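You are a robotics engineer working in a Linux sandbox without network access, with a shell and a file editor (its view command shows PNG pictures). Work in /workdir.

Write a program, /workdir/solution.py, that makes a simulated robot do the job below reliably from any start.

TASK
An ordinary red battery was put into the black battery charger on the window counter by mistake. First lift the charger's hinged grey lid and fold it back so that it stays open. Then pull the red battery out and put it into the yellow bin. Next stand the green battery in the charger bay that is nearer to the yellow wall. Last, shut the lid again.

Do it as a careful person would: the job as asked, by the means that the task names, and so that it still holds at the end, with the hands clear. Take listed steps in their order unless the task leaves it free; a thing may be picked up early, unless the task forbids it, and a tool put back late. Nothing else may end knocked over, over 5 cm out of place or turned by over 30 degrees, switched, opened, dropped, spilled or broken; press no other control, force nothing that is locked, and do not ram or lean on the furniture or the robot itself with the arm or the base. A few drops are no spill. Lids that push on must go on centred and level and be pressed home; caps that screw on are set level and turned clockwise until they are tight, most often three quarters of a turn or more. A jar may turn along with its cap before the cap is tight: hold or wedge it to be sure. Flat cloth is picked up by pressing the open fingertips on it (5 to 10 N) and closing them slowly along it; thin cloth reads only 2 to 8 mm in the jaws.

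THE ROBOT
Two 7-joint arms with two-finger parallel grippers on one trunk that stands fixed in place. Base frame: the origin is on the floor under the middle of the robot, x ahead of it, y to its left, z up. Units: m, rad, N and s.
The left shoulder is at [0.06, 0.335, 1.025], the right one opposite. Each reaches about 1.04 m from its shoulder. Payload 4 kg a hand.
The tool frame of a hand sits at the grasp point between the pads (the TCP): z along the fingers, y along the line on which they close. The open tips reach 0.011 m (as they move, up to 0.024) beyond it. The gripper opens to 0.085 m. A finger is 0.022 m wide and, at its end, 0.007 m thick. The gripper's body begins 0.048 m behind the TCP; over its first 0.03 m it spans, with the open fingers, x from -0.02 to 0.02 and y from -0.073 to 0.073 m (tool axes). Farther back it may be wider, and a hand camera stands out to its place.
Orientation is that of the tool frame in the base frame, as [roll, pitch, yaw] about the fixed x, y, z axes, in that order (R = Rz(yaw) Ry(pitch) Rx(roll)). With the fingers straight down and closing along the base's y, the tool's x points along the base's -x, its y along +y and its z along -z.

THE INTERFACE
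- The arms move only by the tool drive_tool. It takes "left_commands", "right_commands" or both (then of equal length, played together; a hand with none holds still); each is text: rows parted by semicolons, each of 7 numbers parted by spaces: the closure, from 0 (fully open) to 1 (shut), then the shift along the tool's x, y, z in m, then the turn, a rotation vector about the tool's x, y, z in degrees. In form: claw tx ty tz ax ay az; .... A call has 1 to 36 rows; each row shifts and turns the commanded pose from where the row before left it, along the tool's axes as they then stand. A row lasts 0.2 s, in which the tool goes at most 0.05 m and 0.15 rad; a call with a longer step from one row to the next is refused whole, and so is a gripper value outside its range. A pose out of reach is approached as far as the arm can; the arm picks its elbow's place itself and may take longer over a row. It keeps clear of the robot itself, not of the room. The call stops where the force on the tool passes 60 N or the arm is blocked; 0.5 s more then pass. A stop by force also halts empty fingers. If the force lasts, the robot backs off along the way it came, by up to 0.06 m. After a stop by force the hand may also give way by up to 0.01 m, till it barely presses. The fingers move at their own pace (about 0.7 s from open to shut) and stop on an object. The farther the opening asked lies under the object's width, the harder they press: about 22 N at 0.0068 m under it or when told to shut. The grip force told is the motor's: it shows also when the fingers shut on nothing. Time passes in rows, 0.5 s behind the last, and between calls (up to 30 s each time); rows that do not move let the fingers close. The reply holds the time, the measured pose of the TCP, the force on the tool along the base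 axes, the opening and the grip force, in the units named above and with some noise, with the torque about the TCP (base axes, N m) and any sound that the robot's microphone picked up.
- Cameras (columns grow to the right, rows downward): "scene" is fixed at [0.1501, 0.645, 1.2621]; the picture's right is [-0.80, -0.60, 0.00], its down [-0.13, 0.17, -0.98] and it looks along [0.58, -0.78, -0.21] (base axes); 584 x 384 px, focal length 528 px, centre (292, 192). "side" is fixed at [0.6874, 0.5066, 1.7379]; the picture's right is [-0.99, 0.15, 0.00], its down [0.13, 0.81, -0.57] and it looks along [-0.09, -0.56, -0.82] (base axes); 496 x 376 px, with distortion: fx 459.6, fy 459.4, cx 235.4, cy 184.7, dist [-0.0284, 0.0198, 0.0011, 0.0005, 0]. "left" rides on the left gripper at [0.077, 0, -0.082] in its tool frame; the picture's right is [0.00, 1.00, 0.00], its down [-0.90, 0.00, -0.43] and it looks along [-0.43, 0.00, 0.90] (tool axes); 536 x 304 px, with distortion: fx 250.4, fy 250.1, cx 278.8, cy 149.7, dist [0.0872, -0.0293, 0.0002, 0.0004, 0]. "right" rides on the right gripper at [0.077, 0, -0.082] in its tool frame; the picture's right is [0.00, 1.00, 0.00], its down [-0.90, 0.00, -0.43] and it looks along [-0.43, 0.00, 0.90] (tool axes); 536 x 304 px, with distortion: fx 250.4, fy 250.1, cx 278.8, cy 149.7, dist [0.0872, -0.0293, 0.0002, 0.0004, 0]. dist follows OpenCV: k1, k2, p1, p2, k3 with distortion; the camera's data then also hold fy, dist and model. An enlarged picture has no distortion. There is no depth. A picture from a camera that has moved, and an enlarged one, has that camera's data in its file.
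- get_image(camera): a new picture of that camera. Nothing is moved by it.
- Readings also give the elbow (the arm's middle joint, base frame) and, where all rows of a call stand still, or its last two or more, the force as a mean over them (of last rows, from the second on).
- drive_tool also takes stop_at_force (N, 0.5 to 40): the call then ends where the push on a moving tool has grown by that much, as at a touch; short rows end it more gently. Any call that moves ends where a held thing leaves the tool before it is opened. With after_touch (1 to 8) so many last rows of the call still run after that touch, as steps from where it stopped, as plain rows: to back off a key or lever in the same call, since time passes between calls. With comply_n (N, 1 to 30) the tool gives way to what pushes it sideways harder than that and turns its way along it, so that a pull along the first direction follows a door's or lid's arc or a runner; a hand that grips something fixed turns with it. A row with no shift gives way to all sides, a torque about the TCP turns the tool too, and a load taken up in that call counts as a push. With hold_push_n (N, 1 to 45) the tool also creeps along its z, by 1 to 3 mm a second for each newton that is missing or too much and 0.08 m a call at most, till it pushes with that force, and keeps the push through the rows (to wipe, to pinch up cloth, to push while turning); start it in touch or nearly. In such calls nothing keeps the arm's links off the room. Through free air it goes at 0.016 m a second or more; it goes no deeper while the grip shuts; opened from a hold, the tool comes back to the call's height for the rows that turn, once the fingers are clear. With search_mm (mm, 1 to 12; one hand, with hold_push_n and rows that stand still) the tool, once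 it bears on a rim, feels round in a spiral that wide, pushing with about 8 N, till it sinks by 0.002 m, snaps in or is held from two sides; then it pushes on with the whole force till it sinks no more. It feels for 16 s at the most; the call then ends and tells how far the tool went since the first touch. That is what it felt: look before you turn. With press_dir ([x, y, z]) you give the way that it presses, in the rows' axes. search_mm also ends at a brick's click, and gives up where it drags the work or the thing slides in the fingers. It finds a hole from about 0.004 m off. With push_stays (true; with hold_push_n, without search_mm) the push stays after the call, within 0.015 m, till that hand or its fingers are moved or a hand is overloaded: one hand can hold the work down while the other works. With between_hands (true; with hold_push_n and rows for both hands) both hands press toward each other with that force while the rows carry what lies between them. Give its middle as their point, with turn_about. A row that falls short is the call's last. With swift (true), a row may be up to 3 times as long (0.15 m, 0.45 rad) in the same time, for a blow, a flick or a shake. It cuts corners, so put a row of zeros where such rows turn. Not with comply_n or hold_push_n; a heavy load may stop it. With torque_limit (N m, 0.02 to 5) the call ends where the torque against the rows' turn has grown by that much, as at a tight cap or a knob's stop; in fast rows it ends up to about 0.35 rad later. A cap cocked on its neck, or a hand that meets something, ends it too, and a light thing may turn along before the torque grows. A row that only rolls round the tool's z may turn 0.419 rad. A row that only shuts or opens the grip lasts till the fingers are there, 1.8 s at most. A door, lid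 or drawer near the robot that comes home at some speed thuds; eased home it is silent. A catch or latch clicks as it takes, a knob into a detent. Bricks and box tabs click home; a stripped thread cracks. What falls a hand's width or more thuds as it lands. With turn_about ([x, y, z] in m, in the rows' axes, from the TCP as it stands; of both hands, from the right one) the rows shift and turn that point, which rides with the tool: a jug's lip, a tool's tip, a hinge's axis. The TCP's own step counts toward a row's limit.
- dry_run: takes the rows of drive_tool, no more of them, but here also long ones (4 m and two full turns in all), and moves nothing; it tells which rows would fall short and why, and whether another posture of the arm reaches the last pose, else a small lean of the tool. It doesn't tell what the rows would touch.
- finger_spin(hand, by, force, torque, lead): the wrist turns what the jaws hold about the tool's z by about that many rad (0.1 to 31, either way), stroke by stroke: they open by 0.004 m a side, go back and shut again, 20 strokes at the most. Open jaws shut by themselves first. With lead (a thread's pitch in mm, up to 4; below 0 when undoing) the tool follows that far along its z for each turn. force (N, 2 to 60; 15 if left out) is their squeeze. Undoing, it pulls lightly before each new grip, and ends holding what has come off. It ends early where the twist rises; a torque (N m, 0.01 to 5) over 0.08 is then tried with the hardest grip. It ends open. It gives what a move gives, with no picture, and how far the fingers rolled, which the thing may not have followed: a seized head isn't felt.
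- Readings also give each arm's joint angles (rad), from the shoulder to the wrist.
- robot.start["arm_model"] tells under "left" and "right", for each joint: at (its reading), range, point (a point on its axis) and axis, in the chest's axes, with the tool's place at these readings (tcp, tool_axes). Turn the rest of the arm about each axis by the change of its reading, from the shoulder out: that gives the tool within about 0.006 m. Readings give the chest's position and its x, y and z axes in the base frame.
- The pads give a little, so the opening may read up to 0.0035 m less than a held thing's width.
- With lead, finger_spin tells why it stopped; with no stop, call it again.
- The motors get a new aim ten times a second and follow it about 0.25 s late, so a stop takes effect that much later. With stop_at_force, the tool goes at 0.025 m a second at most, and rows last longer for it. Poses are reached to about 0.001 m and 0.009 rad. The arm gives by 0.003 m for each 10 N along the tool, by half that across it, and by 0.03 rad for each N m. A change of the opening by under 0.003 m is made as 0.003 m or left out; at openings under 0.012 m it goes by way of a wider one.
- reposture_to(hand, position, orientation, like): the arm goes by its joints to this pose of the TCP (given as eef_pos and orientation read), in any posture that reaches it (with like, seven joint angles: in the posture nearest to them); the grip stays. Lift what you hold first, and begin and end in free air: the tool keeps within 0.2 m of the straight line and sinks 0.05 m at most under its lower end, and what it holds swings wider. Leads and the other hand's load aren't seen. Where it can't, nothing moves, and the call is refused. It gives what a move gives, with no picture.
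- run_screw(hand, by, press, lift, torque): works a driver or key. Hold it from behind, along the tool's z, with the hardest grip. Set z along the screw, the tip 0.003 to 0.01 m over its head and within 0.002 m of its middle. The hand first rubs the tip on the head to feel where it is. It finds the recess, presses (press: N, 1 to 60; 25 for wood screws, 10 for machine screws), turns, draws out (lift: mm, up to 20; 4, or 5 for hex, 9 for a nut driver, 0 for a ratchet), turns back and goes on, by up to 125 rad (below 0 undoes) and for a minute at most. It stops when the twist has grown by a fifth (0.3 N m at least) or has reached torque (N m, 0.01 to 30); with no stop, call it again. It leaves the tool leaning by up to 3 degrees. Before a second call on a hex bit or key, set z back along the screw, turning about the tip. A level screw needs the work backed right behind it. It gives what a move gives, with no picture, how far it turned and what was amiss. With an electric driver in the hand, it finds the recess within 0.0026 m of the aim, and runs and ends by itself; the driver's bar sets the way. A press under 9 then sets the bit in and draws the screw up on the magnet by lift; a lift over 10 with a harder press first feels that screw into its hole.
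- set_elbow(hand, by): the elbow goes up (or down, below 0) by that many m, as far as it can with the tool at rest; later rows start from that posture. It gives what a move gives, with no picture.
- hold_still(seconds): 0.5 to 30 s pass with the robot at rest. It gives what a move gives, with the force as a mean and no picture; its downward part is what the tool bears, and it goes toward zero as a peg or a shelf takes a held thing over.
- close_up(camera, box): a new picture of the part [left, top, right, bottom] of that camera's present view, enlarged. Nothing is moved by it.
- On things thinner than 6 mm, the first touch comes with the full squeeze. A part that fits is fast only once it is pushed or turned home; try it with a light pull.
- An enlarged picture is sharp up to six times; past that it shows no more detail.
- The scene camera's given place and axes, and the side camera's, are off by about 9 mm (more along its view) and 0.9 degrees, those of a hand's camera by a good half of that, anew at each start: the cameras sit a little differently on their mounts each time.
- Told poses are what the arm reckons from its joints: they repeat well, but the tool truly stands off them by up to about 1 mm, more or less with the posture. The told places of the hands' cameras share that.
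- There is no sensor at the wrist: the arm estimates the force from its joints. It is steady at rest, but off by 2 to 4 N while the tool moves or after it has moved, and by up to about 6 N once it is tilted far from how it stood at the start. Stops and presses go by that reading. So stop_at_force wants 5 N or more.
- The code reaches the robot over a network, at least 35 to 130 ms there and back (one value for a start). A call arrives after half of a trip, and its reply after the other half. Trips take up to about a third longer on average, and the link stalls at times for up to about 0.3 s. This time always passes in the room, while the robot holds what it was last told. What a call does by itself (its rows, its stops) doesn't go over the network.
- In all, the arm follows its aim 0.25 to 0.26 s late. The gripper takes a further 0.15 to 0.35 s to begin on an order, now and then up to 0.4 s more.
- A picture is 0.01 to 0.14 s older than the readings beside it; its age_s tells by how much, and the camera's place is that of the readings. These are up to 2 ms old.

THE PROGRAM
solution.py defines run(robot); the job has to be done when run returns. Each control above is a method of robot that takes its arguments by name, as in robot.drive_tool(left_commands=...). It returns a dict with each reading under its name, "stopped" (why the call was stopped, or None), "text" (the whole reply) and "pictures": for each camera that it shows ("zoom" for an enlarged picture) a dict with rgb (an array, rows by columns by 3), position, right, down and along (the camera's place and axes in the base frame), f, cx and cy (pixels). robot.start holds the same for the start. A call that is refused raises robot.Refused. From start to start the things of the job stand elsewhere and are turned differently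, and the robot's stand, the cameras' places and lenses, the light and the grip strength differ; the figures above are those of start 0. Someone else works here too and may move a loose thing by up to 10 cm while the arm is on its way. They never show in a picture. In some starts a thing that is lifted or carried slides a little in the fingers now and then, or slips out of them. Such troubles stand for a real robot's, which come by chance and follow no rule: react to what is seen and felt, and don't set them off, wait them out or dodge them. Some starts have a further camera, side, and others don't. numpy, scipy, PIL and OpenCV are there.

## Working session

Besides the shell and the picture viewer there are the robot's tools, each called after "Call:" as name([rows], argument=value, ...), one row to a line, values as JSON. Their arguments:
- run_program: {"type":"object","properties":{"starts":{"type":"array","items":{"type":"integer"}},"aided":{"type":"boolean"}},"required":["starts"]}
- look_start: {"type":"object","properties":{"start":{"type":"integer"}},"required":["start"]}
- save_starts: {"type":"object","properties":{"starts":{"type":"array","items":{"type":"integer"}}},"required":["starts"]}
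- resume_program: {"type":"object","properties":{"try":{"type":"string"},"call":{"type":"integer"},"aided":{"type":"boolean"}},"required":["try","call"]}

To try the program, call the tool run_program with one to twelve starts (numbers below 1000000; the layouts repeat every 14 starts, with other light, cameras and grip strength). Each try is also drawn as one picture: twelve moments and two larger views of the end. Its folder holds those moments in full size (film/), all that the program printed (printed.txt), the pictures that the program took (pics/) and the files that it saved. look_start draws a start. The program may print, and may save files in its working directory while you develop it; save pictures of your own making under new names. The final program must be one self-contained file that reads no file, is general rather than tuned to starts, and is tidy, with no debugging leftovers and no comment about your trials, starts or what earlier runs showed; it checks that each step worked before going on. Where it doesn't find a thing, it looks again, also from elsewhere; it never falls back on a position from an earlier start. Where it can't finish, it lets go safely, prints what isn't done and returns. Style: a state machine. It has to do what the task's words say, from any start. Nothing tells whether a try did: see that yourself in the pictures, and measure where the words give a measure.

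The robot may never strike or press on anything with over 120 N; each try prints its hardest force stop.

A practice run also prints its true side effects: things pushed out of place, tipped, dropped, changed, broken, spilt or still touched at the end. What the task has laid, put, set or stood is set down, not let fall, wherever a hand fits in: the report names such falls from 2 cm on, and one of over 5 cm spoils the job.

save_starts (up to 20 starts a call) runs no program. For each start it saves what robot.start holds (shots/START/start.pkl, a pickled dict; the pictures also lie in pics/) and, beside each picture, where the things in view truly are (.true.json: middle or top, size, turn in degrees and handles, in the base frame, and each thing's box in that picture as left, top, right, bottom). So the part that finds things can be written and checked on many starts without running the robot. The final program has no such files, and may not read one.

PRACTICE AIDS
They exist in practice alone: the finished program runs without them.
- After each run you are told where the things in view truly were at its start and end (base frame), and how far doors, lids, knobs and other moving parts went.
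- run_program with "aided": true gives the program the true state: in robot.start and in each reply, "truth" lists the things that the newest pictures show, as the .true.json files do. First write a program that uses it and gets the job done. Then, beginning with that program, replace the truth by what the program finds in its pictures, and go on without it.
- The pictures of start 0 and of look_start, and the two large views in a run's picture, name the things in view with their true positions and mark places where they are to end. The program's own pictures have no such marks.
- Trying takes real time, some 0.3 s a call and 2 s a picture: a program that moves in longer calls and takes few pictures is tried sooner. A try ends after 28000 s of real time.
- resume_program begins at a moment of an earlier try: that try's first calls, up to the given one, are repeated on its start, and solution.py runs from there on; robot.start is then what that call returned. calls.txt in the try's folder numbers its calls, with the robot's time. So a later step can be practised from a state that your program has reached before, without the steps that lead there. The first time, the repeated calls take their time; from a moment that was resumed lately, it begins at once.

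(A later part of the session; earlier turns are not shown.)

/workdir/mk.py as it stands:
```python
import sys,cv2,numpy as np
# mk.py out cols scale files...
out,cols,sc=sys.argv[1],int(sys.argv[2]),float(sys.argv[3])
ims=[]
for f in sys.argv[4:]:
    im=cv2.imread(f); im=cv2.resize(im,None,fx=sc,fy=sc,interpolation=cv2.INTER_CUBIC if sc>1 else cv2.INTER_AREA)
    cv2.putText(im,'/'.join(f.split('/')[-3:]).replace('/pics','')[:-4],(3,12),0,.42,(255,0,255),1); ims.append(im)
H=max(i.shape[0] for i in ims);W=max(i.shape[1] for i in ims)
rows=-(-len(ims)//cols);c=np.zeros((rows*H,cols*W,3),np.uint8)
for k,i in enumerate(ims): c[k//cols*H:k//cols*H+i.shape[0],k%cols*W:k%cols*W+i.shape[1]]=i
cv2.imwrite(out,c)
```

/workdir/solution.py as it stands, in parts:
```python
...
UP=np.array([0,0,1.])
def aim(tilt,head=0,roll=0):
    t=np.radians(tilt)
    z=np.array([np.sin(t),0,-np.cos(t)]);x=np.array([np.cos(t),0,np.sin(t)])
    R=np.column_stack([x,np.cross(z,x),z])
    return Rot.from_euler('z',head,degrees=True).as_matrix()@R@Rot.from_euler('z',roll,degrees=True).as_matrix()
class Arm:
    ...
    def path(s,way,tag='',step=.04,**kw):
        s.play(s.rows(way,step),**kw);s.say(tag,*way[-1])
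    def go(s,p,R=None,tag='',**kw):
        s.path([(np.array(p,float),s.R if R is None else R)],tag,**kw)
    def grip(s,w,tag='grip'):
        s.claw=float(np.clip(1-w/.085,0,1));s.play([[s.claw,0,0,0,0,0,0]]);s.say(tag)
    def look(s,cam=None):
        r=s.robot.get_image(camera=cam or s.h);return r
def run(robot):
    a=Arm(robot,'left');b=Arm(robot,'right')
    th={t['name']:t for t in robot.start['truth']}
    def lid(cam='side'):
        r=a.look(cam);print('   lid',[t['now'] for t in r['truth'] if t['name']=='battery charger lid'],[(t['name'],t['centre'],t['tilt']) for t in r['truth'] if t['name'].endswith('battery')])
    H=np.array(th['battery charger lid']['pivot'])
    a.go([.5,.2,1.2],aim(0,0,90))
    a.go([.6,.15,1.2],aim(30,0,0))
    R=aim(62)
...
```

Call:
run_program(starts=[0], aided=true)

```text
start 0: the program ran to its end; ended at 58 s after 56 calls; force stops 0; side effects: none; picture: runs/003_start0/film.png
truly, at the start (base frame, m): battery charger lid middle [0.903, 0.12, 0.973], turned to -0.0 degrees (shut 0.0, open 100.0); battery middle [0.888, 0.15, 0.94], turned 0.0 degrees; parts bin middle [0.627, -0.043, 0.925], turned -163.0 degrees; rechargeable battery middle [0.829, 0.221, 0.905], turned -85.0 degrees; battery charger first bay top [0.888, 0.15, 0.915], turned -90.0 degrees; light bulb middle [0.668, 0.26, 0.945], turned -90.0 degrees; light bulb middle [0.668, 0.35, 0.945], turned -90.0 degrees; light bulb middle [0.668, 0.44, 0.945], turned -90.0 degrees; bulb rack middle [0.668, 0.35, 0.897], turned -90.0 degrees
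truly, at the end (base frame, m): battery charger lid middle [0.914, 0.12, 0.975], turned to 1.7 degrees (shut 0.0, open 100.0); battery middle [0.9, 0.15, 0.94], turned 1.0 degrees; parts bin middle [0.627, -0.043, 0.925], turned -163.0 degrees; rechargeable battery middle [0.829, 0.221, 0.905], turned -85.0 degrees; battery charger first bay top [0.899, 0.15, 0.915], turned -89.0 degrees; light bulb middle [0.668, 0.26, 0.945], turned -90.0 degrees; light bulb middle [0.668, 0.35, 0.945], turned -90.0 degrees; bulb rack middle [0.668, 0.35, 0.897], turned -90.0 degrees; light bulb middle [0.668, 0.44, 0.945], turned -90.0 degrees; hard disk middle [0.648, -0.4, 0.965], turned -90.0 degrees; bulb tester test switch middle [0.874, 0.345, 0.948], turned to -28.0 degrees (shut -28.0, open 28.0); battery charger middle [0.91, 0.12, 0.924], turned -89.0 degrees; disk stand middle [0.648, -0.4, 0.911], turned -90.0 degrees
truly, parts that move: battery charger lid turns from 0 (shut) to 100 (open) degrees: -0 at the start, -0 to 82.7 on the way, 1.7 at the end; window counter first drawer slides from 0 (shut) to 335 (open) mm: 0 at the start, 0 to 0 on the way, 0 at the end; bulb tester test switch turns from -28 (shut) to 28 (open) degrees: -28 at the start, -28 to -28 on the way, -28 at the end
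, 2), ('rechargeable battery', [0.829, 0.221, 0.905], 0)]
44.5 shut60 [0.8844 0.1213 1.0713] err [-0.6  1.3  0.5] [ 0.2 -0.   0. ] F[1.5, 0.1, 1.6] T[-0.07, 0.12, 0.02] o 0.05 g 21.6 q[ 0.55  0.79  0.39  1.16  0.45  0.23 -0.81] []
   lid [59.7] [('battery', [0.901, 0.151, 0.941], 2), ('rechargeable battery', [0.829, 0.221, 0.905], 0)]
45.9 shut40 [0.8603 0.121  1.0494] err [1.6 1.  2.5] [ 0.   0.2 -0.1] F[2.2, 1.5, 1.9] T[-0.08, -0.03, 0.1] o 0.05 g 21.6 q[ 0.65  0.78  0.52  1.3   0.45  0.11 -0.89] []
   lid [42.5] [('battery', [0.901, 0.151, 0.941], 1), ('rechargeable battery', [0.829, 0.221, 0.905], 0)]
47.4 shut20 [0.8425 0.1206 1.0162] err [0.4 0.6 0.9] [ 0.   0.3 -0.1] F[2.0, 2.1, 2.5] T[-0.18, 0.14, 0.19] o 0.05 g 21.6 q[ 0.75  0.82  0.66  1.42  0.41 -0.   -0.94] []
   lid [22.4] [('battery', [0.901, 0.151, 0.94], 1), ('rechargeable battery', [0.829, 0.221, 0.905], 0)]
48.9 shut0 [0.8352 0.12   0.9784] err [-2.1  0.  -1.6] [ 0.1 -0.1  0.1] F[-0.6, 3.2, 3.3] T[-0.24, 0.17, 0.09] o 0.05 g 21.5 q[ 0.79  0.88  0.72  1.48  0.36 -0.09 -0.96] []
   lid [2.2] [('battery', [0.9, 0.15, 0.94], 0), ('rechargeable battery', [0.829, 0.221, 0.905], 0)]
50.2 grip [0.8348 0.1183 0.9779]  F[-2.2, 1.7, 1.8] T[-0.22, 0.07, -0.33] o 0.0668 g 0.0 q[ 0.78  0.87  0.7   1.47  0.38 -0.09 -0.95] []
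   lid [1.7] [('battery', [0.9, 0.15, 0.94], 0), ('rechargeable battery', [0.829, 0.221, 0.905], 0)]
52.0  [0.7907 0.1176 1.0013] err [ 0.  -0.7 -0.1] [ 0.3 -0.   0.2] F[-1.6, -0.6, 2.4] T[-0.1, 0.17, -0.02] o 0.0668 g 0.1 q[ 0.91  0.8   0.82  1.61  0.34 -0.11 -0.94] []
   lid [1.7] [('battery', [0.9, 0.15, 0.94], 0), ('rechargeable battery', [0.829, 0.221, 0.905], 0)]
54.1  [0.5996 0.1502 1.1996] err [-0.4  0.2 -0.4] [ 0.1 -0.3 -0.2] F[-2.0, 1.0, 0.0] T[-0.21, -0.07, -0.4] o 0.0668 g 0.0 q[ 1.74  0.78  1.72  2.24  0.06 -0.55 -0.82] []
57.2  [ 0.4472 -0.1389  1.1932] err [-52.8  11.1  -6.8] [-0.1 -0.1 33.5] F[-0.2, -1.4, -0.1] T[0.22, 0.06, 0.08] o 0.0853 g 0.1 q[-0.16  0.69 -1.65  0.99  0.8   2.05  3.06] ['right hand out of reach, approached as far as the arm can: row 8 (row 8: joint 6, 7 at its end (1 is at the shoulder); short by 0.006 m and 0.052 rad)']
58.0  [ 0.4468 -0.1382  1.1912] err [-53.2  11.8  41.2] [129.  -38.6 -82.7] F[-0.6, -1.4, 0.2] T[0.18, -0.21, 0.17] o 0.0853 g 0.0 q[-0.15  0.69 -1.58  0.95  0.72  2.05  3.06] ['right hand out of reach, approached as far as the arm can: row 1 (row 1: joint 6, 7 at its end (1 is at the shoulder); short by 0.002 m and 0.052 rad)']
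```

```bash
cd /workdir; cut -c1-220 runs/003_start0/printed.txt | head -42; python3 mk.py v/a.png 3 1 $(ls runs/003_start0/pics/*_{left,zoom}.png | grep -v /000_)
```

```text
3.0  [0.5001 0.1994 1.1991] err [ 0.1 -0.6 -0.9] [-0.1 -0.1  0. ] F[-2.8, 0.3, 0.3] T[-0.18, -0.4, 0.03] o 0.0853 g 0.0 q[ 0.27  0.39 -0.04  0.87  0.02  1.88  1.28] []
6.0  [0.5997 0.1505 1.2007] err [-0.3  0.5  0.7] [ 0.1  0.1 -0. ] F[-1.4, -0.3, 0.6] T[-0.17, -0.14, -0.06] o 0.0853 g 0.2 q[ 0.57  0.27  0.2   1.18  0.15  1.21 -0.41] []
7.9 pre [0.7927 0.1195 1.0341] err [-0.4 -0.5  0.6] [-0.3 -0.1 -0.2] F[-2.5, -1.9, 0.6] T[0.04, -0.16, 0.2] o 0.0853 g 0.1 q[ 0.87  0.73  0.76  1.58  0.46 -0.04 -1.  ] []
8.7 again [0.7931 0.1194 1.0331] err [-0.  -0.6 -0.4] [-0.1 -0.  -0.2] F[-2.1, -0.4, 2.7] T[-0.11, 0.31, 0.02] o 0.0853 g 0.0 q[ 0.87  0.73  0.76  1.58  0.46 -0.04 -1.  ] []
9.5 again [0.7931 0.1199 1.0331] err [-0.  -0.1 -0.4] [0.1 0.1 0.5] F[-2.1, -0.9, 0.8] T[-0.04, -0.05, -0.06] o 0.0853 g 0.0 q[ 0.88  0.74  0.77  1.58  0.46 -0.04 -1.  ] []
10.3 again [0.7931 0.1203 1.0342] err [-0.   0.3  0.7] [ 0.2 -0.  -0.1] F[-2.2, 0.2, 1.7] T[-0.18, 0.18, -0.2] o 0.0853 g 0.0 q[ 0.88  0.73  0.77  1.58  0.46 -0.03 -1.  ] []
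11.5 grip [0.7932 0.1202 1.0338]  F[-2.1, 0.1, 1.7] T[-0.2, 0.19, -0.23] o 0.0664 g 0.2 q[ 0.88  0.73  0.77  1.58  0.46 -0.03 -1.  ] []
14.8 tab [0.8377 0.1204 0.9798] err [ 0.4  0.4 -0.2] [ 0.2 -0.  -0.1] F[-3.2, 1.0, 2.7] T[-0.27, 0.12, -0.23] o 0.0664 g 0.2 q[ 0.79  0.89  0.73  1.46  0.41 -0.08 -1.02] []
15.6 tab [0.837  0.1204 0.9794] err [-0.3  0.4 -0.6] [-0.2 -0.   0.1] F[-2.2, 0.2, 1.9] T[-0.15, 0.05, -0.19] o 0.0664 g 0.0 q[ 0.79  0.88  0.72  1.47  0.42 -0.1  -1.01] []
17.5 grip [0.8358 0.1206 0.9806]  F[-6.2, -0.2, 3.7] T[-0.1, 0.16, -0.06] o 0.05 g 22.5 q[ 0.79  0.88  0.73  1.47  0.41 -0.09 -1.01] []
   lid [-0.0] [('battery', [0.888, 0.15, 0.94], 0), ('rechargeable battery', [0.829, 0.221, 0.905], 0)]
19.1 open20 [0.8422 0.1206 1.0134] err [ 0.1  0.6 -1.9] [-0.2 -0.3  0.1] F[-3.6, 0.8, -1.1] T[-0.15, 0.02, -0.06] o 0.05 g 22.0 q[ 0.73  0.81  0.63  1.41  0.46  0.   -0.97] []
   lid [17.9] [('battery', [0.889, 0.15, 0.941], 1), ('rechargeable battery', [0.829, 0.221, 0.905], 0)]
20.5 open40 [0.8589 0.1197 1.0486] err [ 0.2 -0.3  1.7] [-0.3 -0.2  0.1] F[-4.5, 2.8, -0.5] T[-0.28, -0.07, -0.38] o 0.05 g 22.3 q[ 0.64  0.77  0.5   1.3   0.48  0.12 -0.9 ] []
   lid [42.1] [('battery', [0.887, 0.15, 0.94], 0), ('rechargeable battery', [0.829, 0.221, 0.905], 0)]
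22.0 open60 [0.8848 0.1197 1.0709] err [-0.2 -0.3  0.1] [ 0.3 -0.1 -0.1] F[-4.2, 2.1, 0.9] T[-0.24, 0.11, -0.14] o 0.05 g 21.9 q[ 0.55  0.79  0.39  1.15  0.47  0.24 -0.83] []
   lid [62.1] [('battery', [0.887, 0.15, 0.94], 0), ('rechargeable battery', [0.829, 0.221, 0.905], 0)]
24.2 open80 [0.9185 0.1197 1.0841] err [ 0.5 -0.3 -0.2] [-0.1 -0.2 -0. ] F[-2.6, -0.5, -4.8] T[-0.08, 0.41, -0.13] o 0.05 g 21.9 q[ 0.45  0.85  0.25  0.96  0.44  0.35 -0.72] []
   lid [77.6] [('battery', [0.902, 0.149, 0.941], 2), ('rechargeable battery', [0.829, 0.221, 0.905], 0)]
25.7 open100 [0.9533 0.1203 1.0835] err [-0.3  0.3 -2.2] [0.2 0.1 0.4] F[-4.9, 0.9, -4.7] T[-0.02, 0.31, 0.0] o 0.05 g 21.3 q[ 0.39  0.95  0.18  0.76  0.42  0.44 -0.64] []
   lid [80.6] [('battery', [0.928, 0.151, 0.941], 0), ('rechargeable battery', [0.829, 0.221, 0.905], 0)]
27.8 grip [0.9541 0.1193 1.0858]  F[-1.5, 0.4, 3.3] T[-0.23, 0.37, -0.13] o 0.0656 g 0.0 q[ 0.39  0.95  0.19  0.76  0.42  0.43 -0.65] []
   lid [82.6] [('battery', [0.926, 0.151, 0.94], 0), ('rechargeable battery', [0.829, 0.221, 0.905], 0)]
29.1  [0.9096 0.1199 1.1092] err [-0.4  0.6 -0.1] [ 0.2  0.2 -0.1] F[-1.2, -1.0, 1.6] T[-0.08, 0.11, 0.03] o 0.0656 g 0.1 q[ 0.46  0.81  0.26  0.96  0.44  0.38 -0.71] []
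   lid [82.6] [('battery', [0.926, 0.151, 0.94], 0), ('rechargeable battery', [0.829, 0.221, 0.905], 0)]
30.6  [0.8279 0.1496 1.0406] err [-0.1 -0.4  0.6] [0.1 0.3 0.1] F[-0.6, -0.1, 1.0] T[-0.1, 0.01, -0.16] o 0.0656 g 0.1 q[ 0.35  0.71  0.06  1.14  0.35  0.56 -0.54] []
32.4  [0.8079 0.1497 0.9993] err [-0.1 -0.3 -0.7] [-0.5 -0.4 -0.1] F[-0.9, 0.5, 2.3] T[-0.25, 0.28, -0.15] o 0.0656 g 0.0 q[ 0.85  0.83  0.83  1.64  0.34 -0.24 -0.93] []
34.1  [0.8278 0.1493 1.0404] err [-0.2 -0.7  0.4] [ 0.5 -0.  -0.1] F[-3.3, 0.3, -0.2] T[-0.08, -0.48, -0.13] o 0.0656 g 0.0 q[ 0.35  0.71  0.07  1.13  0.35  0.58 -0.55] []
36.1  [0.9096 0.122  1.1102] err [0.1 2.  1. ] [-0.4  0.2 -0.1] F[-2.3, -1.0, 0.6] T[-0.13, -0.24, 0.09] o 0.0656 g 0.0 q[ 0.44  0.81  0.24  0.97  0.44  0.37 -0.69] []
39.5 tab [0.9539 0.1193 1.0852] err [ 0.3 -0.7 -0.5] [ 0.2 -0.   0. ] F[-2.0, 2.2, 2.1] T[-0.41, 0.13, -0.48] o 0.0656 g 0.0 q[ 0.39  0.96  0.19  0.74  0.4   0.45 -0.64] []
41.6 grip [0.9537 0.121  1.0853]  F[-2.5, 1.9, 1.8] T[-0.05, -0.03, -0.08] o 0.05 g 22.0 q[ 0.39  0.95  0.19  0.75  0.4   0.44 -0.64] []
43.0 shut80 [0.9185 0.1177 1.083 ] err [ 0.5 -2.3 -1.3] [ 0.  -0.  -0.1] F[2.1, -0.4, 1.9] T[-0.24, 0.15, 0.03] o 0.05 g 21.7 q[ 0.46  0.86  0.28  0.96  0.43  0.34 -0.73] []
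   lid [73.4] [('battery', [0.912, 0.147, 0.941], 2), ('rechargeable battery', [0.829, 0.221, 0.905], 0)]
44.5 shut60 [0.8844 0.1213 1.0713] err [-0.6  1.3  0.5] [ 0.2 -0.   0. ] F[1.5, 0.1, 1.6] T[-0.07, 0.12, 0.02] o 0.05 g 21.6 q[ 0.55  0.79  0.39  1.16  0.45  0.23 -0.81] []
   lid [59.7] [('battery', [0.901, 0.151, 0.941], 2), ('rechargeable battery', [0.829, 0.221, 0.905], 0)]
45.9 shut40 [0.8603 0.121  1.0494] err [1.6 1.  2.5] [ 0.   0.2 -0.1] F[2.2, 1.5, 1.9] T[-0.08, -0.03, 0.1] o 0.05 g 21.6 q[ 0.65  0.78  0.52  1.3   0.45  0.11 -0.89] []
   lid [42.5] [('battery', [0.901, 0.151, 0.941], 1), ('rechargeable battery', [0.829, 0.221, 0.905], 0)]
47.4 shut20 [0.8425 0.1206 1.0162] err [0.4 0.6 0.9] [ 0.   0.3 -0.1] F[2.0, 2.1, 2.5] T[-0.18, 0.14, 0.19] o 0.05 g 21.6 q[ 0.75  0.82  0.66  1.42  0.41 -0.   -0.94] []
   lid [22.4] [('battery', [0.901, 0.151, 0.94], 1), ('rechargeable battery', [0.829, 0.221, 0.905], 0)]
48.9 shut0 [0.8352 0.12   0.9784] err [-2.1  0.  -1.6] [ 0.1 -0.1  0.1] F[-0.6, 3.2, 3.3] T[-0.24, 0.17, 0.09] o 0.05 g 21.5 q[ 0.79  0.88  0.72  1.48  0.36 -0.09 -0.96] []
   lid [2.2] [('battery', [0.9, 0.15, 0.94], 0), ('rechargeable battery', [0.829, 0.221, 0.905], 0)]
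50.2 grip [0.8348 0.1183 0.9779]  F[-2.2, 1.7, 1.8] T[-0.22, 0.07, -0.33] o 0.0668 g 0.0 q[ 0.78  0.87  0.7   1.47  0.38 -0.09 -0.95] []
```

View /workdir/v/a.png

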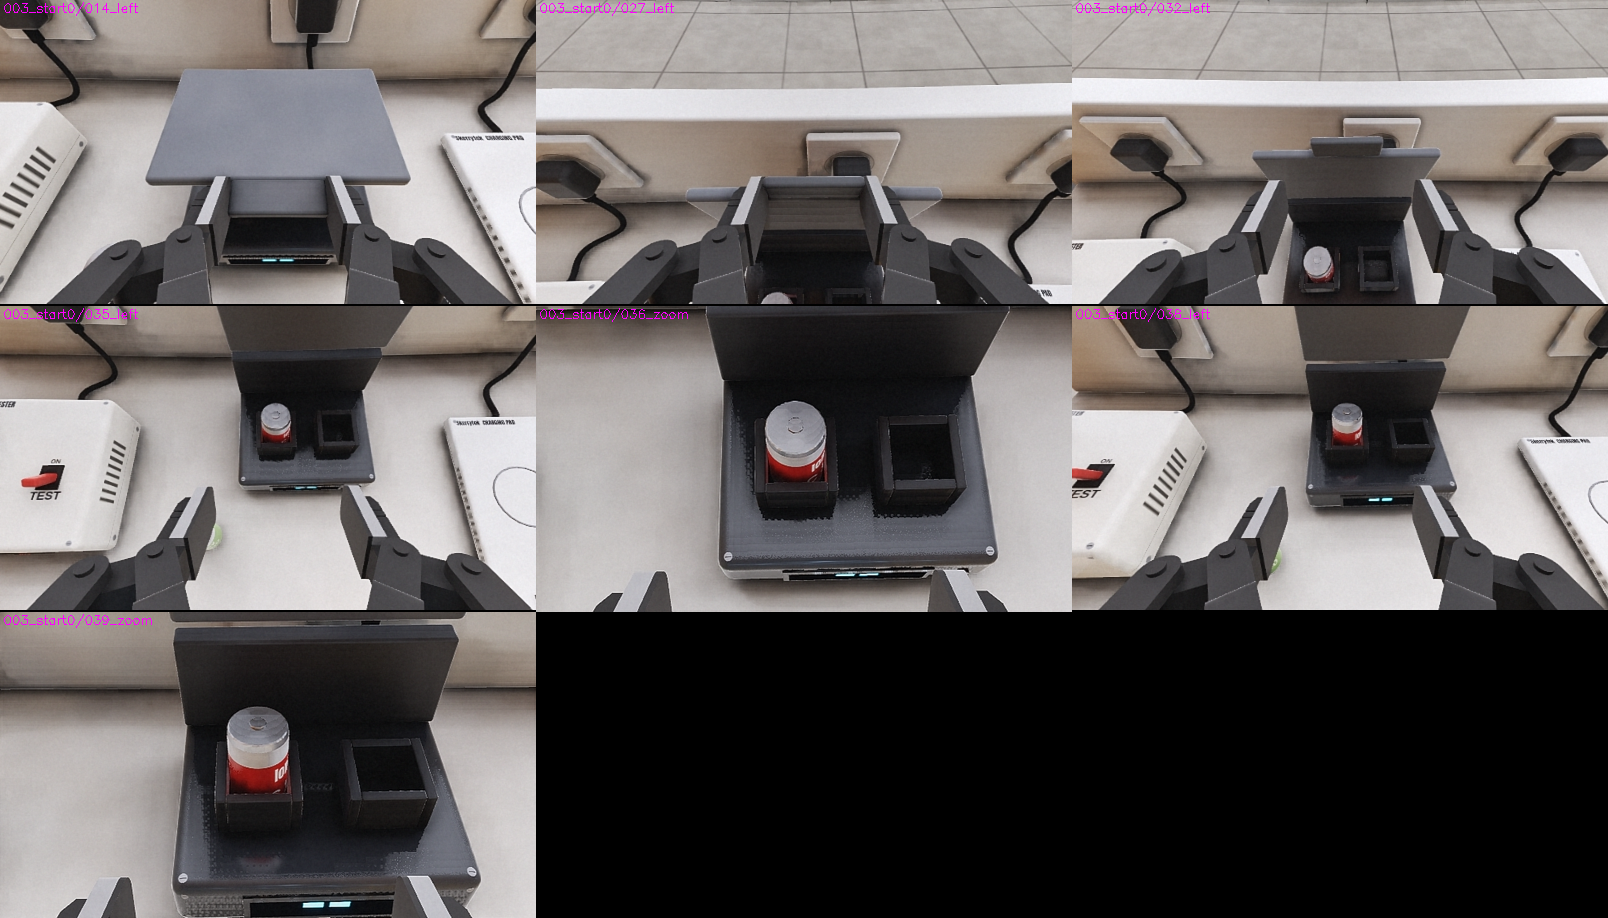

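```bash
cd /workdir; python3 - <<'E'
s=open('solution.py').read()
open('devlib.py','w').write(s[:s.index('def run(')])
E
cat > exp.py <<'E'
def run(robot):
    a=Arm(robot,'left');b=Arm(robot,'right')
    T={}
    def upd(r):
        for t in r['truth']: T[t['name']]=t
    upd(robot.start)
    def lid(cam='left'):
        r=a.look(cam);upd(r);print('   lid',T['battery charger lid']['now'],T['battery charger lid']['pivot'],[(t['name'][:12],t['centre'],t['tilt']) for t in r['truth'] if t['name'] in('battery','battery charger')])
    H=np.array(T['battery charger lid']['pivot'])
    a.go([.5,.2,1.2],aim(0,0,90))
    a.go([.6,.15,1.2],aim(30,0,0))
    R=aim(65)
    def tip(deg,gap=0):
        t=np.radians(deg);u=np.array([-np.cos(t),0,np.sin(t)]);n=np.array([np.sin(t),0,np.cos(t)])
        return H+u*(.1)-n*(.008+gap)-R[:,2]*.024-R[:,0]*.011
    a.claw=1
    a.go(tip(0,.01)-R[:,2]*.05,R,'pre')
    a.go(tip(0,.01),R,'tab',stop_at_force=10)
    lid()
    for d in range(0,100,20):
        a.path([(tip(x),R) for x in np.linspace(d,d+20,5)[1:]],f'open{d+20}');lid()
    a.go(a.p-R[:,2]*.05,R);lid()
    R=aim(42,-8)
    B=np.array(T['battery']['centre'])
    a.claw=1-.045/.085
    G=B+[-.009,0,.026]
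    a.go(G+[-.03,0,.06],R);lid()
    B=np.array(T['battery']['centre']);G=B+[-.009,0,.026]
    a.go(G+[0,0,.03],R)
    a.go(G,R,'at',stop_at_force=10)
    a.grip(0);lid()
    for k in range(1,4):
        a.go(G+UP*.005*k*k,R,'pull');lid()
    a.go(G,R,'back',stop_at_force=10);lid()
    a.grip(.045);a.go(G+UP*.05,R);lid()
E
cat devlib.py exp.py > solution.py
```

```text
(no output)
```

Call:
run_program(starts=[0,1,3], aided=true)

```text
start 0: the program ran to its end; ended at 37 s after 34 calls; force stops 0; side effects: none; picture: runs/004_start0/film.png
truly, at the start (base frame, m): battery charger lid middle [0.903, 0.12, 0.973], turned to -0.0 degrees (shut 0.0, open 100.0); battery middle [0.888, 0.15, 0.94], turned 0.0 degrees; parts bin middle [0.627, -0.043, 0.925], turned -163.0 degrees; rechargeable battery middle [0.829, 0.221, 0.905], turned -85.0 degrees; battery charger first bay top [0.888, 0.15, 0.915], turned -90.0 degrees; light bulb middle [0.668, 0.26, 0.945], turned -90.0 degrees; light bulb middle [0.668, 0.35, 0.945], turned -90.0 degrees; light bulb middle [0.668, 0.44, 0.945], turned -90.0 degrees; bulb rack middle [0.668, 0.35, 0.897], turned -90.0 degrees
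truly, at the end (base frame, m): battery charger lid middle [0.957, 0.12, 1.027], turned to 99.1 degrees (shut 0.0, open 100.0); battery middle [0.889, 0.149, 0.94], turned 1.0 degrees; parts bin middle [0.627, -0.043, 0.925], turned -163.0 degrees; rechargeable battery middle [0.829, 0.221, 0.905], turned -85.0 degrees; battery charger first bay top [0.888, 0.15, 0.915], turned -90.0 degrees; battery charger middle [0.898, 0.12, 0.924], turned -90.0 degrees; battery charger plug middle [1.046, 0.085, 0.98], turned -90.0 degrees; battery charger cord middle [1.008, 0.098, 0.9]; light bulb middle [0.668, 0.26, 0.945], turned -90.0 degrees; bulb tester plug middle [1.046, 0.355, 0.98], turned -90.0 degrees; bulb tester middle [0.888, 0.39, 0.921], turned -90.0 degrees; bulb tester cord middle [1.008, 0.368, 0.9]; charging pad middle [0.858, -0.1, 0.888], turned -90.0 degrees; light bulb middle [0.668, 0.35, 0.945], turned -90.0 degrees; bulb rack middle [0.668, 0.35, 0.897], turned -90.0 degrees; charging pad cord middle [1.011, -0.123, 0.9]
truly, parts that move: battery charger lid turns from 0 (shut) to 100 (open) degrees: -0 at the start, -0 to 99.1 on the way, 99.1 at the end; window counter first drawer slides from 0 (shut) to 335 (open) mm: 0 at the start, 0 to 0 on the way, 0 at the end; bulb tester test switch turns from -28 (shut) to 28 (open) degrees: -28 at the start, -28 to -28 on the way, -28 at the end
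y char', [0.898, 0.12, 0.924], 0)]
22.6  [0.849  0.15   1.0266] err [0.  0.  0.6] [-0.  -0.  -0.1] F[-2.1, -1.0, 1.7] T[0.01, 0.0, 0.0] o 0.0448 g 0.0 q[ 0.16  0.79 -0.21  1.    0.38  0.65 -0.33] []
   lid 99.1 [0.953, 0.12, 0.977] [('battery', [0.888, 0.15, 0.94], 0), ('battery char', [0.898, 0.12, 0.924], 0)]
23.7  [0.8793 0.15   0.9957] err [ 0.3  0.  -0.3] [ 0.  -0.1 -0.2] F[-2.2, 0.7, 2.6] T[-0.23, 0.08, -0.14] o 0.0448 g 0.1 q[ 0.16  0.9  -0.21  0.89  0.37  0.66 -0.3 ] []
25.6 at [0.8786 0.1496 0.9657] err [-0.4 -0.4 -0.3] [-0.4 -0.1  0.3] F[-2.3, 0.8, 1.6] T[-0.12, -0.12, -0.1] o 0.0448 g 0.0 q[ 0.16  0.92 -0.2   0.95  0.38  0.58 -0.32] []
27.5 grip [0.8785 0.15   0.9665]  F[-1.9, 1.1, 2.4] T[-0.18, -0.15, -0.07] o 0.0256 g 22.1 q[ 0.16  0.92 -0.2   0.95  0.38  0.58 -0.32] []
   lid 99.1 [0.953, 0.12, 0.977] [('battery', [0.888, 0.148, 0.94], 0), ('battery char', [0.898, 0.12, 0.924], 0)]
28.4 pull [0.8797 0.1497 0.9705] err [ 0.7 -0.3 -0.5] [ 0.1 -0.1 -0.1] F[-2.8, 1.3, 0.6] T[-0.23, -0.26, -0.15] o 0.0256 g 21.9 q[ 0.17  0.92 -0.19  0.94  0.38  0.59 -0.32] []
   lid 99.1 [0.953, 0.12, 0.977] [('battery', [0.889, 0.148, 0.944], 0), ('battery char', [0.898, 0.12, 0.924], 0)]
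29.4 pull [0.878  0.1491 0.988 ] err [-1.  -0.9  2. ] [-0.1  0.2 -0.2] F[-0.2, -1.8, 5.3] T[-0.11, 0.24, -0.14] o 0.0256 g 22.1 q[ 0.16  0.9  -0.2   0.92  0.37  0.62 -0.31] []
   lid 99.1 [0.953, 0.12, 0.977] [('battery', [0.887, 0.148, 0.962], 0), ('battery char', [0.898, 0.12, 0.924], 0)]
31.1 pull [0.8792 0.151  1.0097] err [ 0.2  1.  -1.3] [ 0.2 -0.2  0.1] F[-1.0, -0.9, -1.4] T[-0.05, -0.26, -0.12] o 0.0256 g 21.4 q[ 0.16  0.89 -0.21  0.86  0.36  0.69 -0.29] []
   lid 99.1 [0.953, 0.12, 0.977] [('battery', [0.888, 0.15, 0.983], 0), ('battery char', [0.898, 0.12, 0.924], 0)]
34.2 back [0.8795 0.1499 0.9662] err [ 0.5 -0.1  0.2] [ 0.1 -0.1  0.1] F[-1.4, 1.4, 1.9] T[-0.38, 0.07, -0.16] o 0.0256 g 21.8 q[ 0.17  0.92 -0.18  0.94  0.37  0.58 -0.32] []
   lid 99.1 [0.953, 0.12, 0.977] [('battery', [0.889, 0.148, 0.94], 0), ('battery char', [0.898, 0.12, 0.924], 0)]
35.5 grip [0.8795 0.1497 0.9653]  F[-0.9, 1.2, 1.5] T[-0.28, -0.03, -0.19] o 0.0448 g 0.0 q[ 0.17  0.92 -0.18  0.94  0.37  0.58 -0.32] []
37.3  [0.8795 0.1497 1.0145] err [ 0.5 -0.3 -1.5] [-0.1  0.2 -0.2] F[-2.5, 0.5, 1.6] T[-0.27, -0.15, -0.12] o 0.0448 g 0.0 q[ 0.16  0.88 -0.21  0.86  0.35  0.69 -0.28] []
   lid 99.1 [0.953, 0.12, 0.977] [('battery', [0.889, 0.149, 0.94], 0), ('battery char', [0.898, 0.12, 0.924], 0)]

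start 1: the program ran to its end; ended at 36 s after 34 calls; force stops 0; side effects: none; picture: runs/004_start1/film.png
truly, at the start (base frame, m): battery charger lid middle [0.853, 0.17, 0.973], turned to -0.0 degrees (shut 0.0, open 100.0); battery middle [0.838, 0.2, 0.94], turned 0.0 degrees; parts bin middle [0.579, -0.016, 0.925], turned 106.0 degrees; rechargeable battery middle [0.682, 0.182, 0.905], turned -98.0 degrees; battery charger first bay top [0.838, 0.2, 0.915], turned -90.0 degrees; light bulb middle [0.618, 0.31, 0.945], turned -90.0 degrees; hard disk middle [0.598, -0.35, 0.965], turned -90.0 degrees; light bulb middle [0.618, 0.4, 0.945], turned -90.0 degrees
truly, at the end (base frame, m): battery charger lid middle [0.907, 0.17, 1.027], turned to 99.2 degrees (shut 0.0, open 100.0); battery middle [0.837, 0.198, 0.94], turned 1.0 degrees; parts bin middle [0.579, -0.016, 0.925], turned 106.0 degrees; rechargeable battery middle [0.682, 0.182, 0.905], turned -98.0 degrees; battery charger first bay top [0.838, 0.2, 0.915], turned -90.0 degrees; battery charger middle [0.848, 0.17, 0.924], turned -90.0 degrees; battery charger plug middle [0.996, 0.135, 0.98], turned -90.0 degrees; battery charger cord middle [0.958, 0.148, 0.9]; bulb tester test switch middle [0.824, 0.395, 0.948], turned to -28.0 degrees (shut -28.0, open 28.0); light bulb middle [0.618, 0.31, 0.945], turned -90.0 degrees; bulb tester plug middle [0.996, 0.405, 0.98], turned -90.0 degrees; bulb tester middle [0.838, 0.44, 0.921], turned -90.0 degrees; bulb tester cord middle [0.958, 0.418, 0.9]; charging pad middle [0.808, -0.05, 0.888], turned -90.0 degrees; light bulb middle [0.618, 0.4, 0.945], turned -90.0 degrees; bulb rack middle [0.618, 0.4, 0.897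], turned -90.0 degrees
truly, parts that move: battery charger lid turns from 0 (shut) to 100 (open) degrees: -0 at the start, -0 to 99.2 on the way, 99.2 at the end; bulb tester test switch turns from -28 (shut) to 28 (open) degrees: -28 at the start, -28 to -28 on the way, -28 at the end; window counter first drawer slides from 0 (shut) to 335 (open) mm: 0 at the start, 0 to 0 on the way, 0 at the end
('battery char', [0.848, 0.17, 0.924], 0)]
21.5  [0.7993 0.2008 1.0271] err [0.3 0.8 1.1] [0.1 0.2 0.2] F[1.4, -0.7, -2.3] T[-0.08, -0.08, -0.19] o 0.0445 g 0.0 q[ 0.35  0.64  0.3   1.3  -0.32  0.5   0.19] []
   lid 99.2 [0.903, 0.17, 0.977] [('battery', [0.838, 0.2, 0.94], 0), ('battery char', [0.848, 0.17, 0.924], 0)]
22.6  [0.8289 0.2002 0.9958] err [-0.1  0.2 -0.2] [-0.1 -0.3 -0.1] F[0.7, -0.1, -2.1] T[-0.2, -0.13, -0.21] o 0.0445 g 0.0 q[ 0.31  0.74  0.28  1.21 -0.34  0.5   0.2 ] []
24.4 at [0.8292 0.2002 0.9663] err [0.2 0.2 0.3] [ 0.2 -0.1  0.2] F[0.2, 0.2, -0.7] T[-0.22, -0.1, -0.24] o 0.0445 g 0.1 q[ 0.31  0.76  0.25  1.26 -0.34  0.42  0.22] []
26.1 grip [0.8292 0.2002 0.9663]  F[2.4, -0.5, -1.0] T[-0.16, -0.2, -0.22] o 0.0256 g 32.6 q[ 0.3   0.76  0.24  1.27 -0.35  0.4   0.22] []
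   lid 99.2 [0.903, 0.17, 0.977] [('battery', [0.838, 0.199, 0.94], 0), ('battery char', [0.848, 0.17, 0.924], 0)]
27.7 pull [0.8291 0.1998 0.9714] err [ 0.1 -0.2  0.4] [ 0.4 -0.1  0.3] F[0.8, 1.0, -4.4] T[0.0, -0.26, -0.26] o 0.0256 g 32.8 q[ 0.31  0.76  0.26  1.25 -0.34  0.43  0.21] []
   lid 99.2 [0.903, 0.17, 0.977] [('battery', [0.838, 0.198, 0.945], 0), ('battery char', [0.848, 0.17, 0.924], 0)]
29.4 pull [0.8287 0.2001 0.9847] err [-0.3  0.1 -1.3] [-0.1 -0.2 -0.3] F[2.3, 1.0, -1.4] T[0.03, 0.07, -0.27] o 0.0256 g 32.5 q[ 0.31  0.74  0.26  1.24 -0.34  0.46  0.2 ] []
   lid 99.2 [0.903, 0.17, 0.977] [('battery', [0.837, 0.198, 0.958], 0), ('battery char', [0.848, 0.17, 0.924], 0)]
31.0 pull [0.8294 0.2006 1.0121] err [0.4 0.6 1.1] [-0.2  0.1  0. ] F[1.3, -0.6, -3.5] T[-0.17, -0.11, -0.28] o 0.0256 g 32.3 q[ 0.31  0.72  0.28  1.2  -0.32  0.52  0.19] []
   lid 99.2 [0.903, 0.17, 0.977] [('battery', [0.838, 0.199, 0.986], 0), ('battery char', [0.848, 0.17, 0.924], 0)]
33.6 back [0.8289 0.2001 0.9663] err [-0.1  0.1  0.3] [-0.2  0.1  0. ] F[1.5, 0.0, -0.9] T[-0.27, 0.06, -0.14] o 0.0256 g 32.8 q[ 0.3   0.76  0.24  1.27 -0.34  0.41  0.22] []
   lid 99.2 [0.903, 0.17, 0.977] [('battery', [0.837, 0.198, 0.94], 0), ('battery char', [0.848, 0.17, 0.924], 0)]
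34.9 grip [0.8286 0.1999 0.9653]  F[0.6, 0.3, -0.6] T[-0.32, 0.01, -0.12] o 0.0456 g 0.0 q[ 0.3   0.76  0.24  1.27 -0.34  0.41  0.22] []
36.0  [0.8285 0.1998 1.0165] err [-0.5 -0.2  0.5] [ 0.2 -0.1 -0.2] F[0.1, -0.5, -2.7] T[-0.07, -0.18, -0.19] o 0.0456 g 0.0 q[ 0.32  0.71  0.28  1.18 -0.31  0.54  0.17] []
   lid 99.2 [0.903, 0.17, 0.977] [('battery', [0.837, 0.198, 0.94], 0), ('battery char', [0.848, 0.17, 0.924], 0)]

start 3: the program ran to its end; ended at 34 s after 34 calls; force stops 0; side effects: none; picture: runs/004_start3/film.png
truly, at the start (base frame, m): battery charger lid middle [0.853, 0.07, 0.973], turned to -0.0 degrees (shut 0.0, open 100.0); battery middle [0.838, 0.1, 0.94], turned 0.0 degrees; parts bin middle [0.583, -0.138, 0.925], turned -20.0 degrees; rechargeable battery middle [0.741, 0.047, 0.905], turned 162.0 degrees; battery charger first bay top [0.838, 0.1, 0.915], turned -90.0 degrees; light bulb middle [0.618, 0.21, 0.945], turned -90.0 degrees; light bulb middle [0.618, 0.3, 0.945], turned -90.0 degrees; bulb rack middle [0.618, 0.3, 0.897], turned -90.0 degrees; light bulb middle [0.618, 0.39, 0.945], turned -90.0 degrees
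truly, at the end (base frame, m): battery charger lid middle [0.907, 0.07, 1.027], turned to 99.0 degrees (shut 0.0, open 100.0); battery middle [0.838, 0.108, 0.948], turned 7.0 degrees; parts bin middle [0.583, -0.138, 0.925], turned -20.0 degrees; rechargeable battery middle [0.741, 0.047, 0.905], turned 162.0 degrees; battery charger first bay top [0.838, 0.1, 0.915], turned -90.0 degrees; battery charger middle [0.848, 0.07, 0.924], turned -90.0 degrees; battery charger plug middle [0.996, 0.035, 0.98], turned -90.0 degrees; battery charger cord middle [0.958, 0.048, 0.9]; bulb tester test switch middle [0.824, 0.295, 0.948], turned to -28.0 degrees (shut -28.0, open 28.0); light bulb middle [0.618, 0.21, 0.945], turned -90.0 degrees; bulb tester plug middle [0.996, 0.305, 0.98], turned -90.0 degrees; bulb tester middle [0.838, 0.34, 0.921], turned -90.0 degrees; bulb tester cord middle [0.958, 0.318, 0.9]; charging pad middle [0.808, -0.15, 0.888], turned -90.0 degrees; light bulb middle [0.618, 0.3, 0.945], turned -90.0 degrees; bulb rack middle [0.618, 0.3, 0.897], turned -90.0 degrees
truly, parts that move: battery charger lid turns from 0 (shut) to 100 (open) degrees: -0 at the start, -0 to 99 on the way, 99 at the end; bulb tester test switch turns from -28 (shut) to 28 (open) degrees: -28 at the start, -28 to -28 on the way, -28 at the end; window counter first drawer slides from 0 (shut) to 335 (open) mm: 0 at the start, 0 to 0 on the way, 0 at the end
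0 q[ 0.34  0.7  -0.04  1.17  0.31  0.56 -0.42] []
   lid 99.0 [0.903, 0.07, 0.977] [('battery', [0.838, 0.1, 0.94], 0), ('battery char', [0.848, 0.07, 0.924], 0)]
22.5  [0.8289 0.1003 0.995 ] err [-0.1  0.3 -1. ] [ 0.1 -0.  -0.2] F[-3.6, -1.9, 1.5] T[0.14, -0.19, 0.27] o 0.0445 g 0.0 q[ 0.32  0.79 -0.04  1.09  0.3   0.56 -0.4 ] []
24.3 at [0.8289 0.1004 0.9656] err [-0.1  0.4 -0.4] [-0.2 -0.   0.1] F[-3.5, -1.8, 1.3] T[0.12, -0.25, 0.29] o 0.0445 g 0.1 q[ 0.33  0.82 -0.02  1.13  0.31  0.48 -0.42] []
25.7 grip [0.8288 0.1006 0.9661]  F[-3.5, -1.6, 1.5] T[0.17, -0.24, 0.32] o 0.0256 g 42.7 q[ 0.33  0.82 -0.02  1.13  0.31  0.49 -0.42] []
   lid 99.0 [0.903, 0.07, 0.977] [('battery', [0.838, 0.098, 0.94], 0), ('battery char', [0.848, 0.07, 0.924], 0)]
26.7 pull [0.8294 0.1004 0.971 ] err [0.4 0.4 0. ] [ 0.2 -0.1 -0.2] F[-4.6, -0.5, -0.3] T[0.17, -0.24, 0.09] o 0.0256 g 43.2 q[ 0.34  0.82 -0.02  1.12  0.31  0.51 -0.42] []
   lid 99.0 [0.903, 0.07, 0.977] [('battery', [0.838, 0.098, 0.945], 0), ('battery char', [0.848, 0.07, 0.924], 0)]
27.7 pull [0.8288 0.1002 0.9866] err [-0.2  0.2  0.6] [0.1 0.1 0.1] F[-3.0, 0.3, -0.4] T[0.19, -0.36, 0.06] o 0.0256 g 42.1 q[ 0.33  0.8  -0.03  1.1   0.31  0.53 -0.41] []
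   lid 99.0 [0.903, 0.07, 0.977] [('battery', [0.838, 0.098, 0.961], 1), ('battery char', [0.848, 0.07, 0.924], 0)]
28.9 pull [0.8287 0.0988 1.0098] err [-0.3 -1.2 -1.2] [-0.1  0.2  0.1] F[-2.3, -1.5, 0.1] T[0.08, -0.12, 0.18] o 0.0256 g 43.1 q[ 0.32  0.78 -0.04  1.06  0.3   0.59 -0.39] []
   lid 99.0 [0.903, 0.07, 0.977] [('battery', [0.838, 0.097, 0.985], 0), ('battery char', [0.848, 0.07, 0.924], 0)]
31.4 back [0.8299 0.0995 0.9878] err [ 0.9 -0.5 21.8] [-0.2  0.2  0.1] F[-2.8, -2.0, 1.7] T[0.22, -0.15, 0.29] o 0.0256 g 42.4 q[ 0.33  0.8  -0.03  1.1   0.3   0.53 -0.4 ] ["stopped in row 2 (left hand): the force on the tool changed by as much as was asked; the commanded pose now lies on the row's line, as far along as the tool got"]
   lid 99.0 [0.903, 0.07, 0.977] [('battery', [0.839, 0.097, 0.962], 0), ('battery char', [0.848, 0.07, 0.924], 0)]
32.7 grip [0.829  0.0995 0.9875]  F[-2.6, -1.7, 1.0] T[0.23, -0.08, 0.17] o 0.0451 g 0.1 q[ 0.33  0.8  -0.03  1.11  0.3   0.53 -0.4 ] []
33.7  [0.8292 0.1002 1.0161] err [0.2 0.2 0.1] [ 0.2 -0.4 -0.3] F[-4.0, -1.9, 1.2] T[0.21, -0.25, 0.22] o 0.0451 g 0.2 q[ 0.32  0.78 -0.04  1.03  0.28  0.63 -0.38] []
   lid 99.0 [0.903, 0.07, 0.977] [('battery', [0.838, 0.108, 0.948], 64), ('battery char', [0.848, 0.07, 0.924], 0)]
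```

```bash
cd /workdir; for i in 0 1 3; do grep -A1 -E " (tab|open[0-9]+) " runs/004_start$i/printed.txt | grep -v '^--' | paste - - | sed -E 's/T\[.*   lid/ lid/; s/\[\(.*//' ; done; python3 mk.py v/a.png 3 1 $(ls runs/004_start1/pics/*_left.png | grep -v /000_ | sed -n '1p;3p;6p;7p;9p;12p') runs/004_start3/pics/0{29,33,36}_left.png; ls runs/004_start3/pics/*_left.png | tail -5
```

```text
11.0 tab [0.8265 0.1204 0.9588] err [-0.1  0.4 -0.4] [-0.1  0.  -0.1] F[-2.1, 1.0, 2.1]  lid -0.0 [0.953, 0.12, 0.977] 
13.2 open20 [0.8303 0.1188 1.0038] err [ 0.4 -1.2 -0.1] [ 0.1 -0.3  0.2] F[-1.1, 1.2, 2.4]  lid 21.3 [0.953, 0.12, 0.977] 
15.5 open40 [0.8444 0.1204 1.0362] err [-0.5  0.4  0.9] [ 0.1 -0.  -0.1] F[-2.6, 0.3, -0.4]  lid 39.8 [0.953, 0.12, 0.977] 
16.9 open60 [0.87   0.1208 1.0599] err [0.3 0.8 0.1] [ 0.1 -0.  -0.1] F[-3.7, -1.4, 0.2]  lid 60.1 [0.953, 0.12, 0.977] 
18.4 open80 [0.9016 0.1194 1.0745] err [ 0.2 -0.6  0.2] [0.1 0.4 0.1] F[-2.9, 0.3, 1.1]  lid 79.6 [0.953, 0.12, 0.977] 
19.9 open100 [0.9356 0.1203 1.0775] err [-0.5  0.3  0.5] [ 0.1 -0.  -0.2] F[-2.9, -0.7, 1.8]  lid 99.1 [0.953, 0.12, 0.977] 
11.0 tab [0.7768 0.1698 0.9584] err [ 0.2 -0.2 -0.8] [0.2 0.1 0.1] F[1.6, -0.4, -1.0]  lid -0.0 [0.903, 0.17, 0.977] 
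12.7 open20 [0.7795 0.1703 1.005 ] err [-0.4  0.3  1.1] [-0.5 -0.2 -0.1] F[2.2, -0.2, -3.4]  lid 20.4 [0.903, 0.17, 0.977] 
14.2 open40 [0.7954 0.1694 1.0355] err [ 0.5 -0.6  0.2] [ 0.2 -0.   0. ] F[2.2, 0.0, -3.7]  lid 39.5 [0.903, 0.17, 0.977] 
15.7 open60 [0.8192 0.1701 1.0589] err [-0.5  0.1 -0.9] [ 0.2 -0.   0.1] F[1.8, -1.5, -3.9]  lid 58.6 [0.903, 0.17, 0.977] 
17.2 open80 [0.8516 0.1705 1.074 ] err [ 0.2  0.5 -0.3] [ 0.2 -0.   0.1] F[1.5, -0.2, -2.8]  lid 79.4 [0.903, 0.17, 0.977] 
18.7 open100 [0.8859 0.1688 1.0775] err [-0.2 -1.2  0.5] [ 0.2 -0.   0.1] F[0.7, 0.4, -3.4]  lid 99.2 [0.903, 0.17, 0.977] 
10.8 tab [0.7771 0.07   0.9581] err [ 0.5  0.  -1.1] [-0.1 -0.1  0.2] F[-6.3, -1.0, 0.2]  lid -0.0 [0.903, 0.07, 0.977] 
12.4 open20 [0.7794 0.0696 1.0048] err [-0.5 -0.4  0.9] [ 0.1  0.2 -0.1] F[-4.9, -2.5, -0.2]  lid 20.5 [0.903, 0.07, 0.977] 
14.0 open40 [0.7953 0.0702 1.0344] err [ 0.4  0.2 -0.9] [ 0.2  0.1 -0.1] F[-5.7, -2.3, 0.6]  lid 39.1 [0.903, 0.07, 0.977] 
15.5 open60 [0.8197 0.0701 1.0598] err [0.  0.1 0. ] [ 0.  -0.2  0.4] F[-6.8, -1.8, 1.4]  lid 59.2 [0.903, 0.07, 0.977] 
17.1 open80 [0.8516 0.0699 1.0746] err [ 0.2 -0.1  0.3] [-0.2  0.1  0.1] F[-6.6, -1.4, -0.1]  lid 79.3 [0.903, 0.07, 0.977] 
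18.7 open100 [0.8857 0.0703 1.076 ] err [-0.4  0.3 -1. ] [ 0.2  0.1 -0.1] F[-5.7, -3.1, 0.0]  lid 99.0 [0.903, 0.07, 0.977] 
runs/004_start3/pics/029_left.png
runs/004_start3/pics/031_left.png
runs/004_start3/pics/033_left.png
runs/004_start3/pics/036_left.png
runs/004_start3/pics/039_left.png
```

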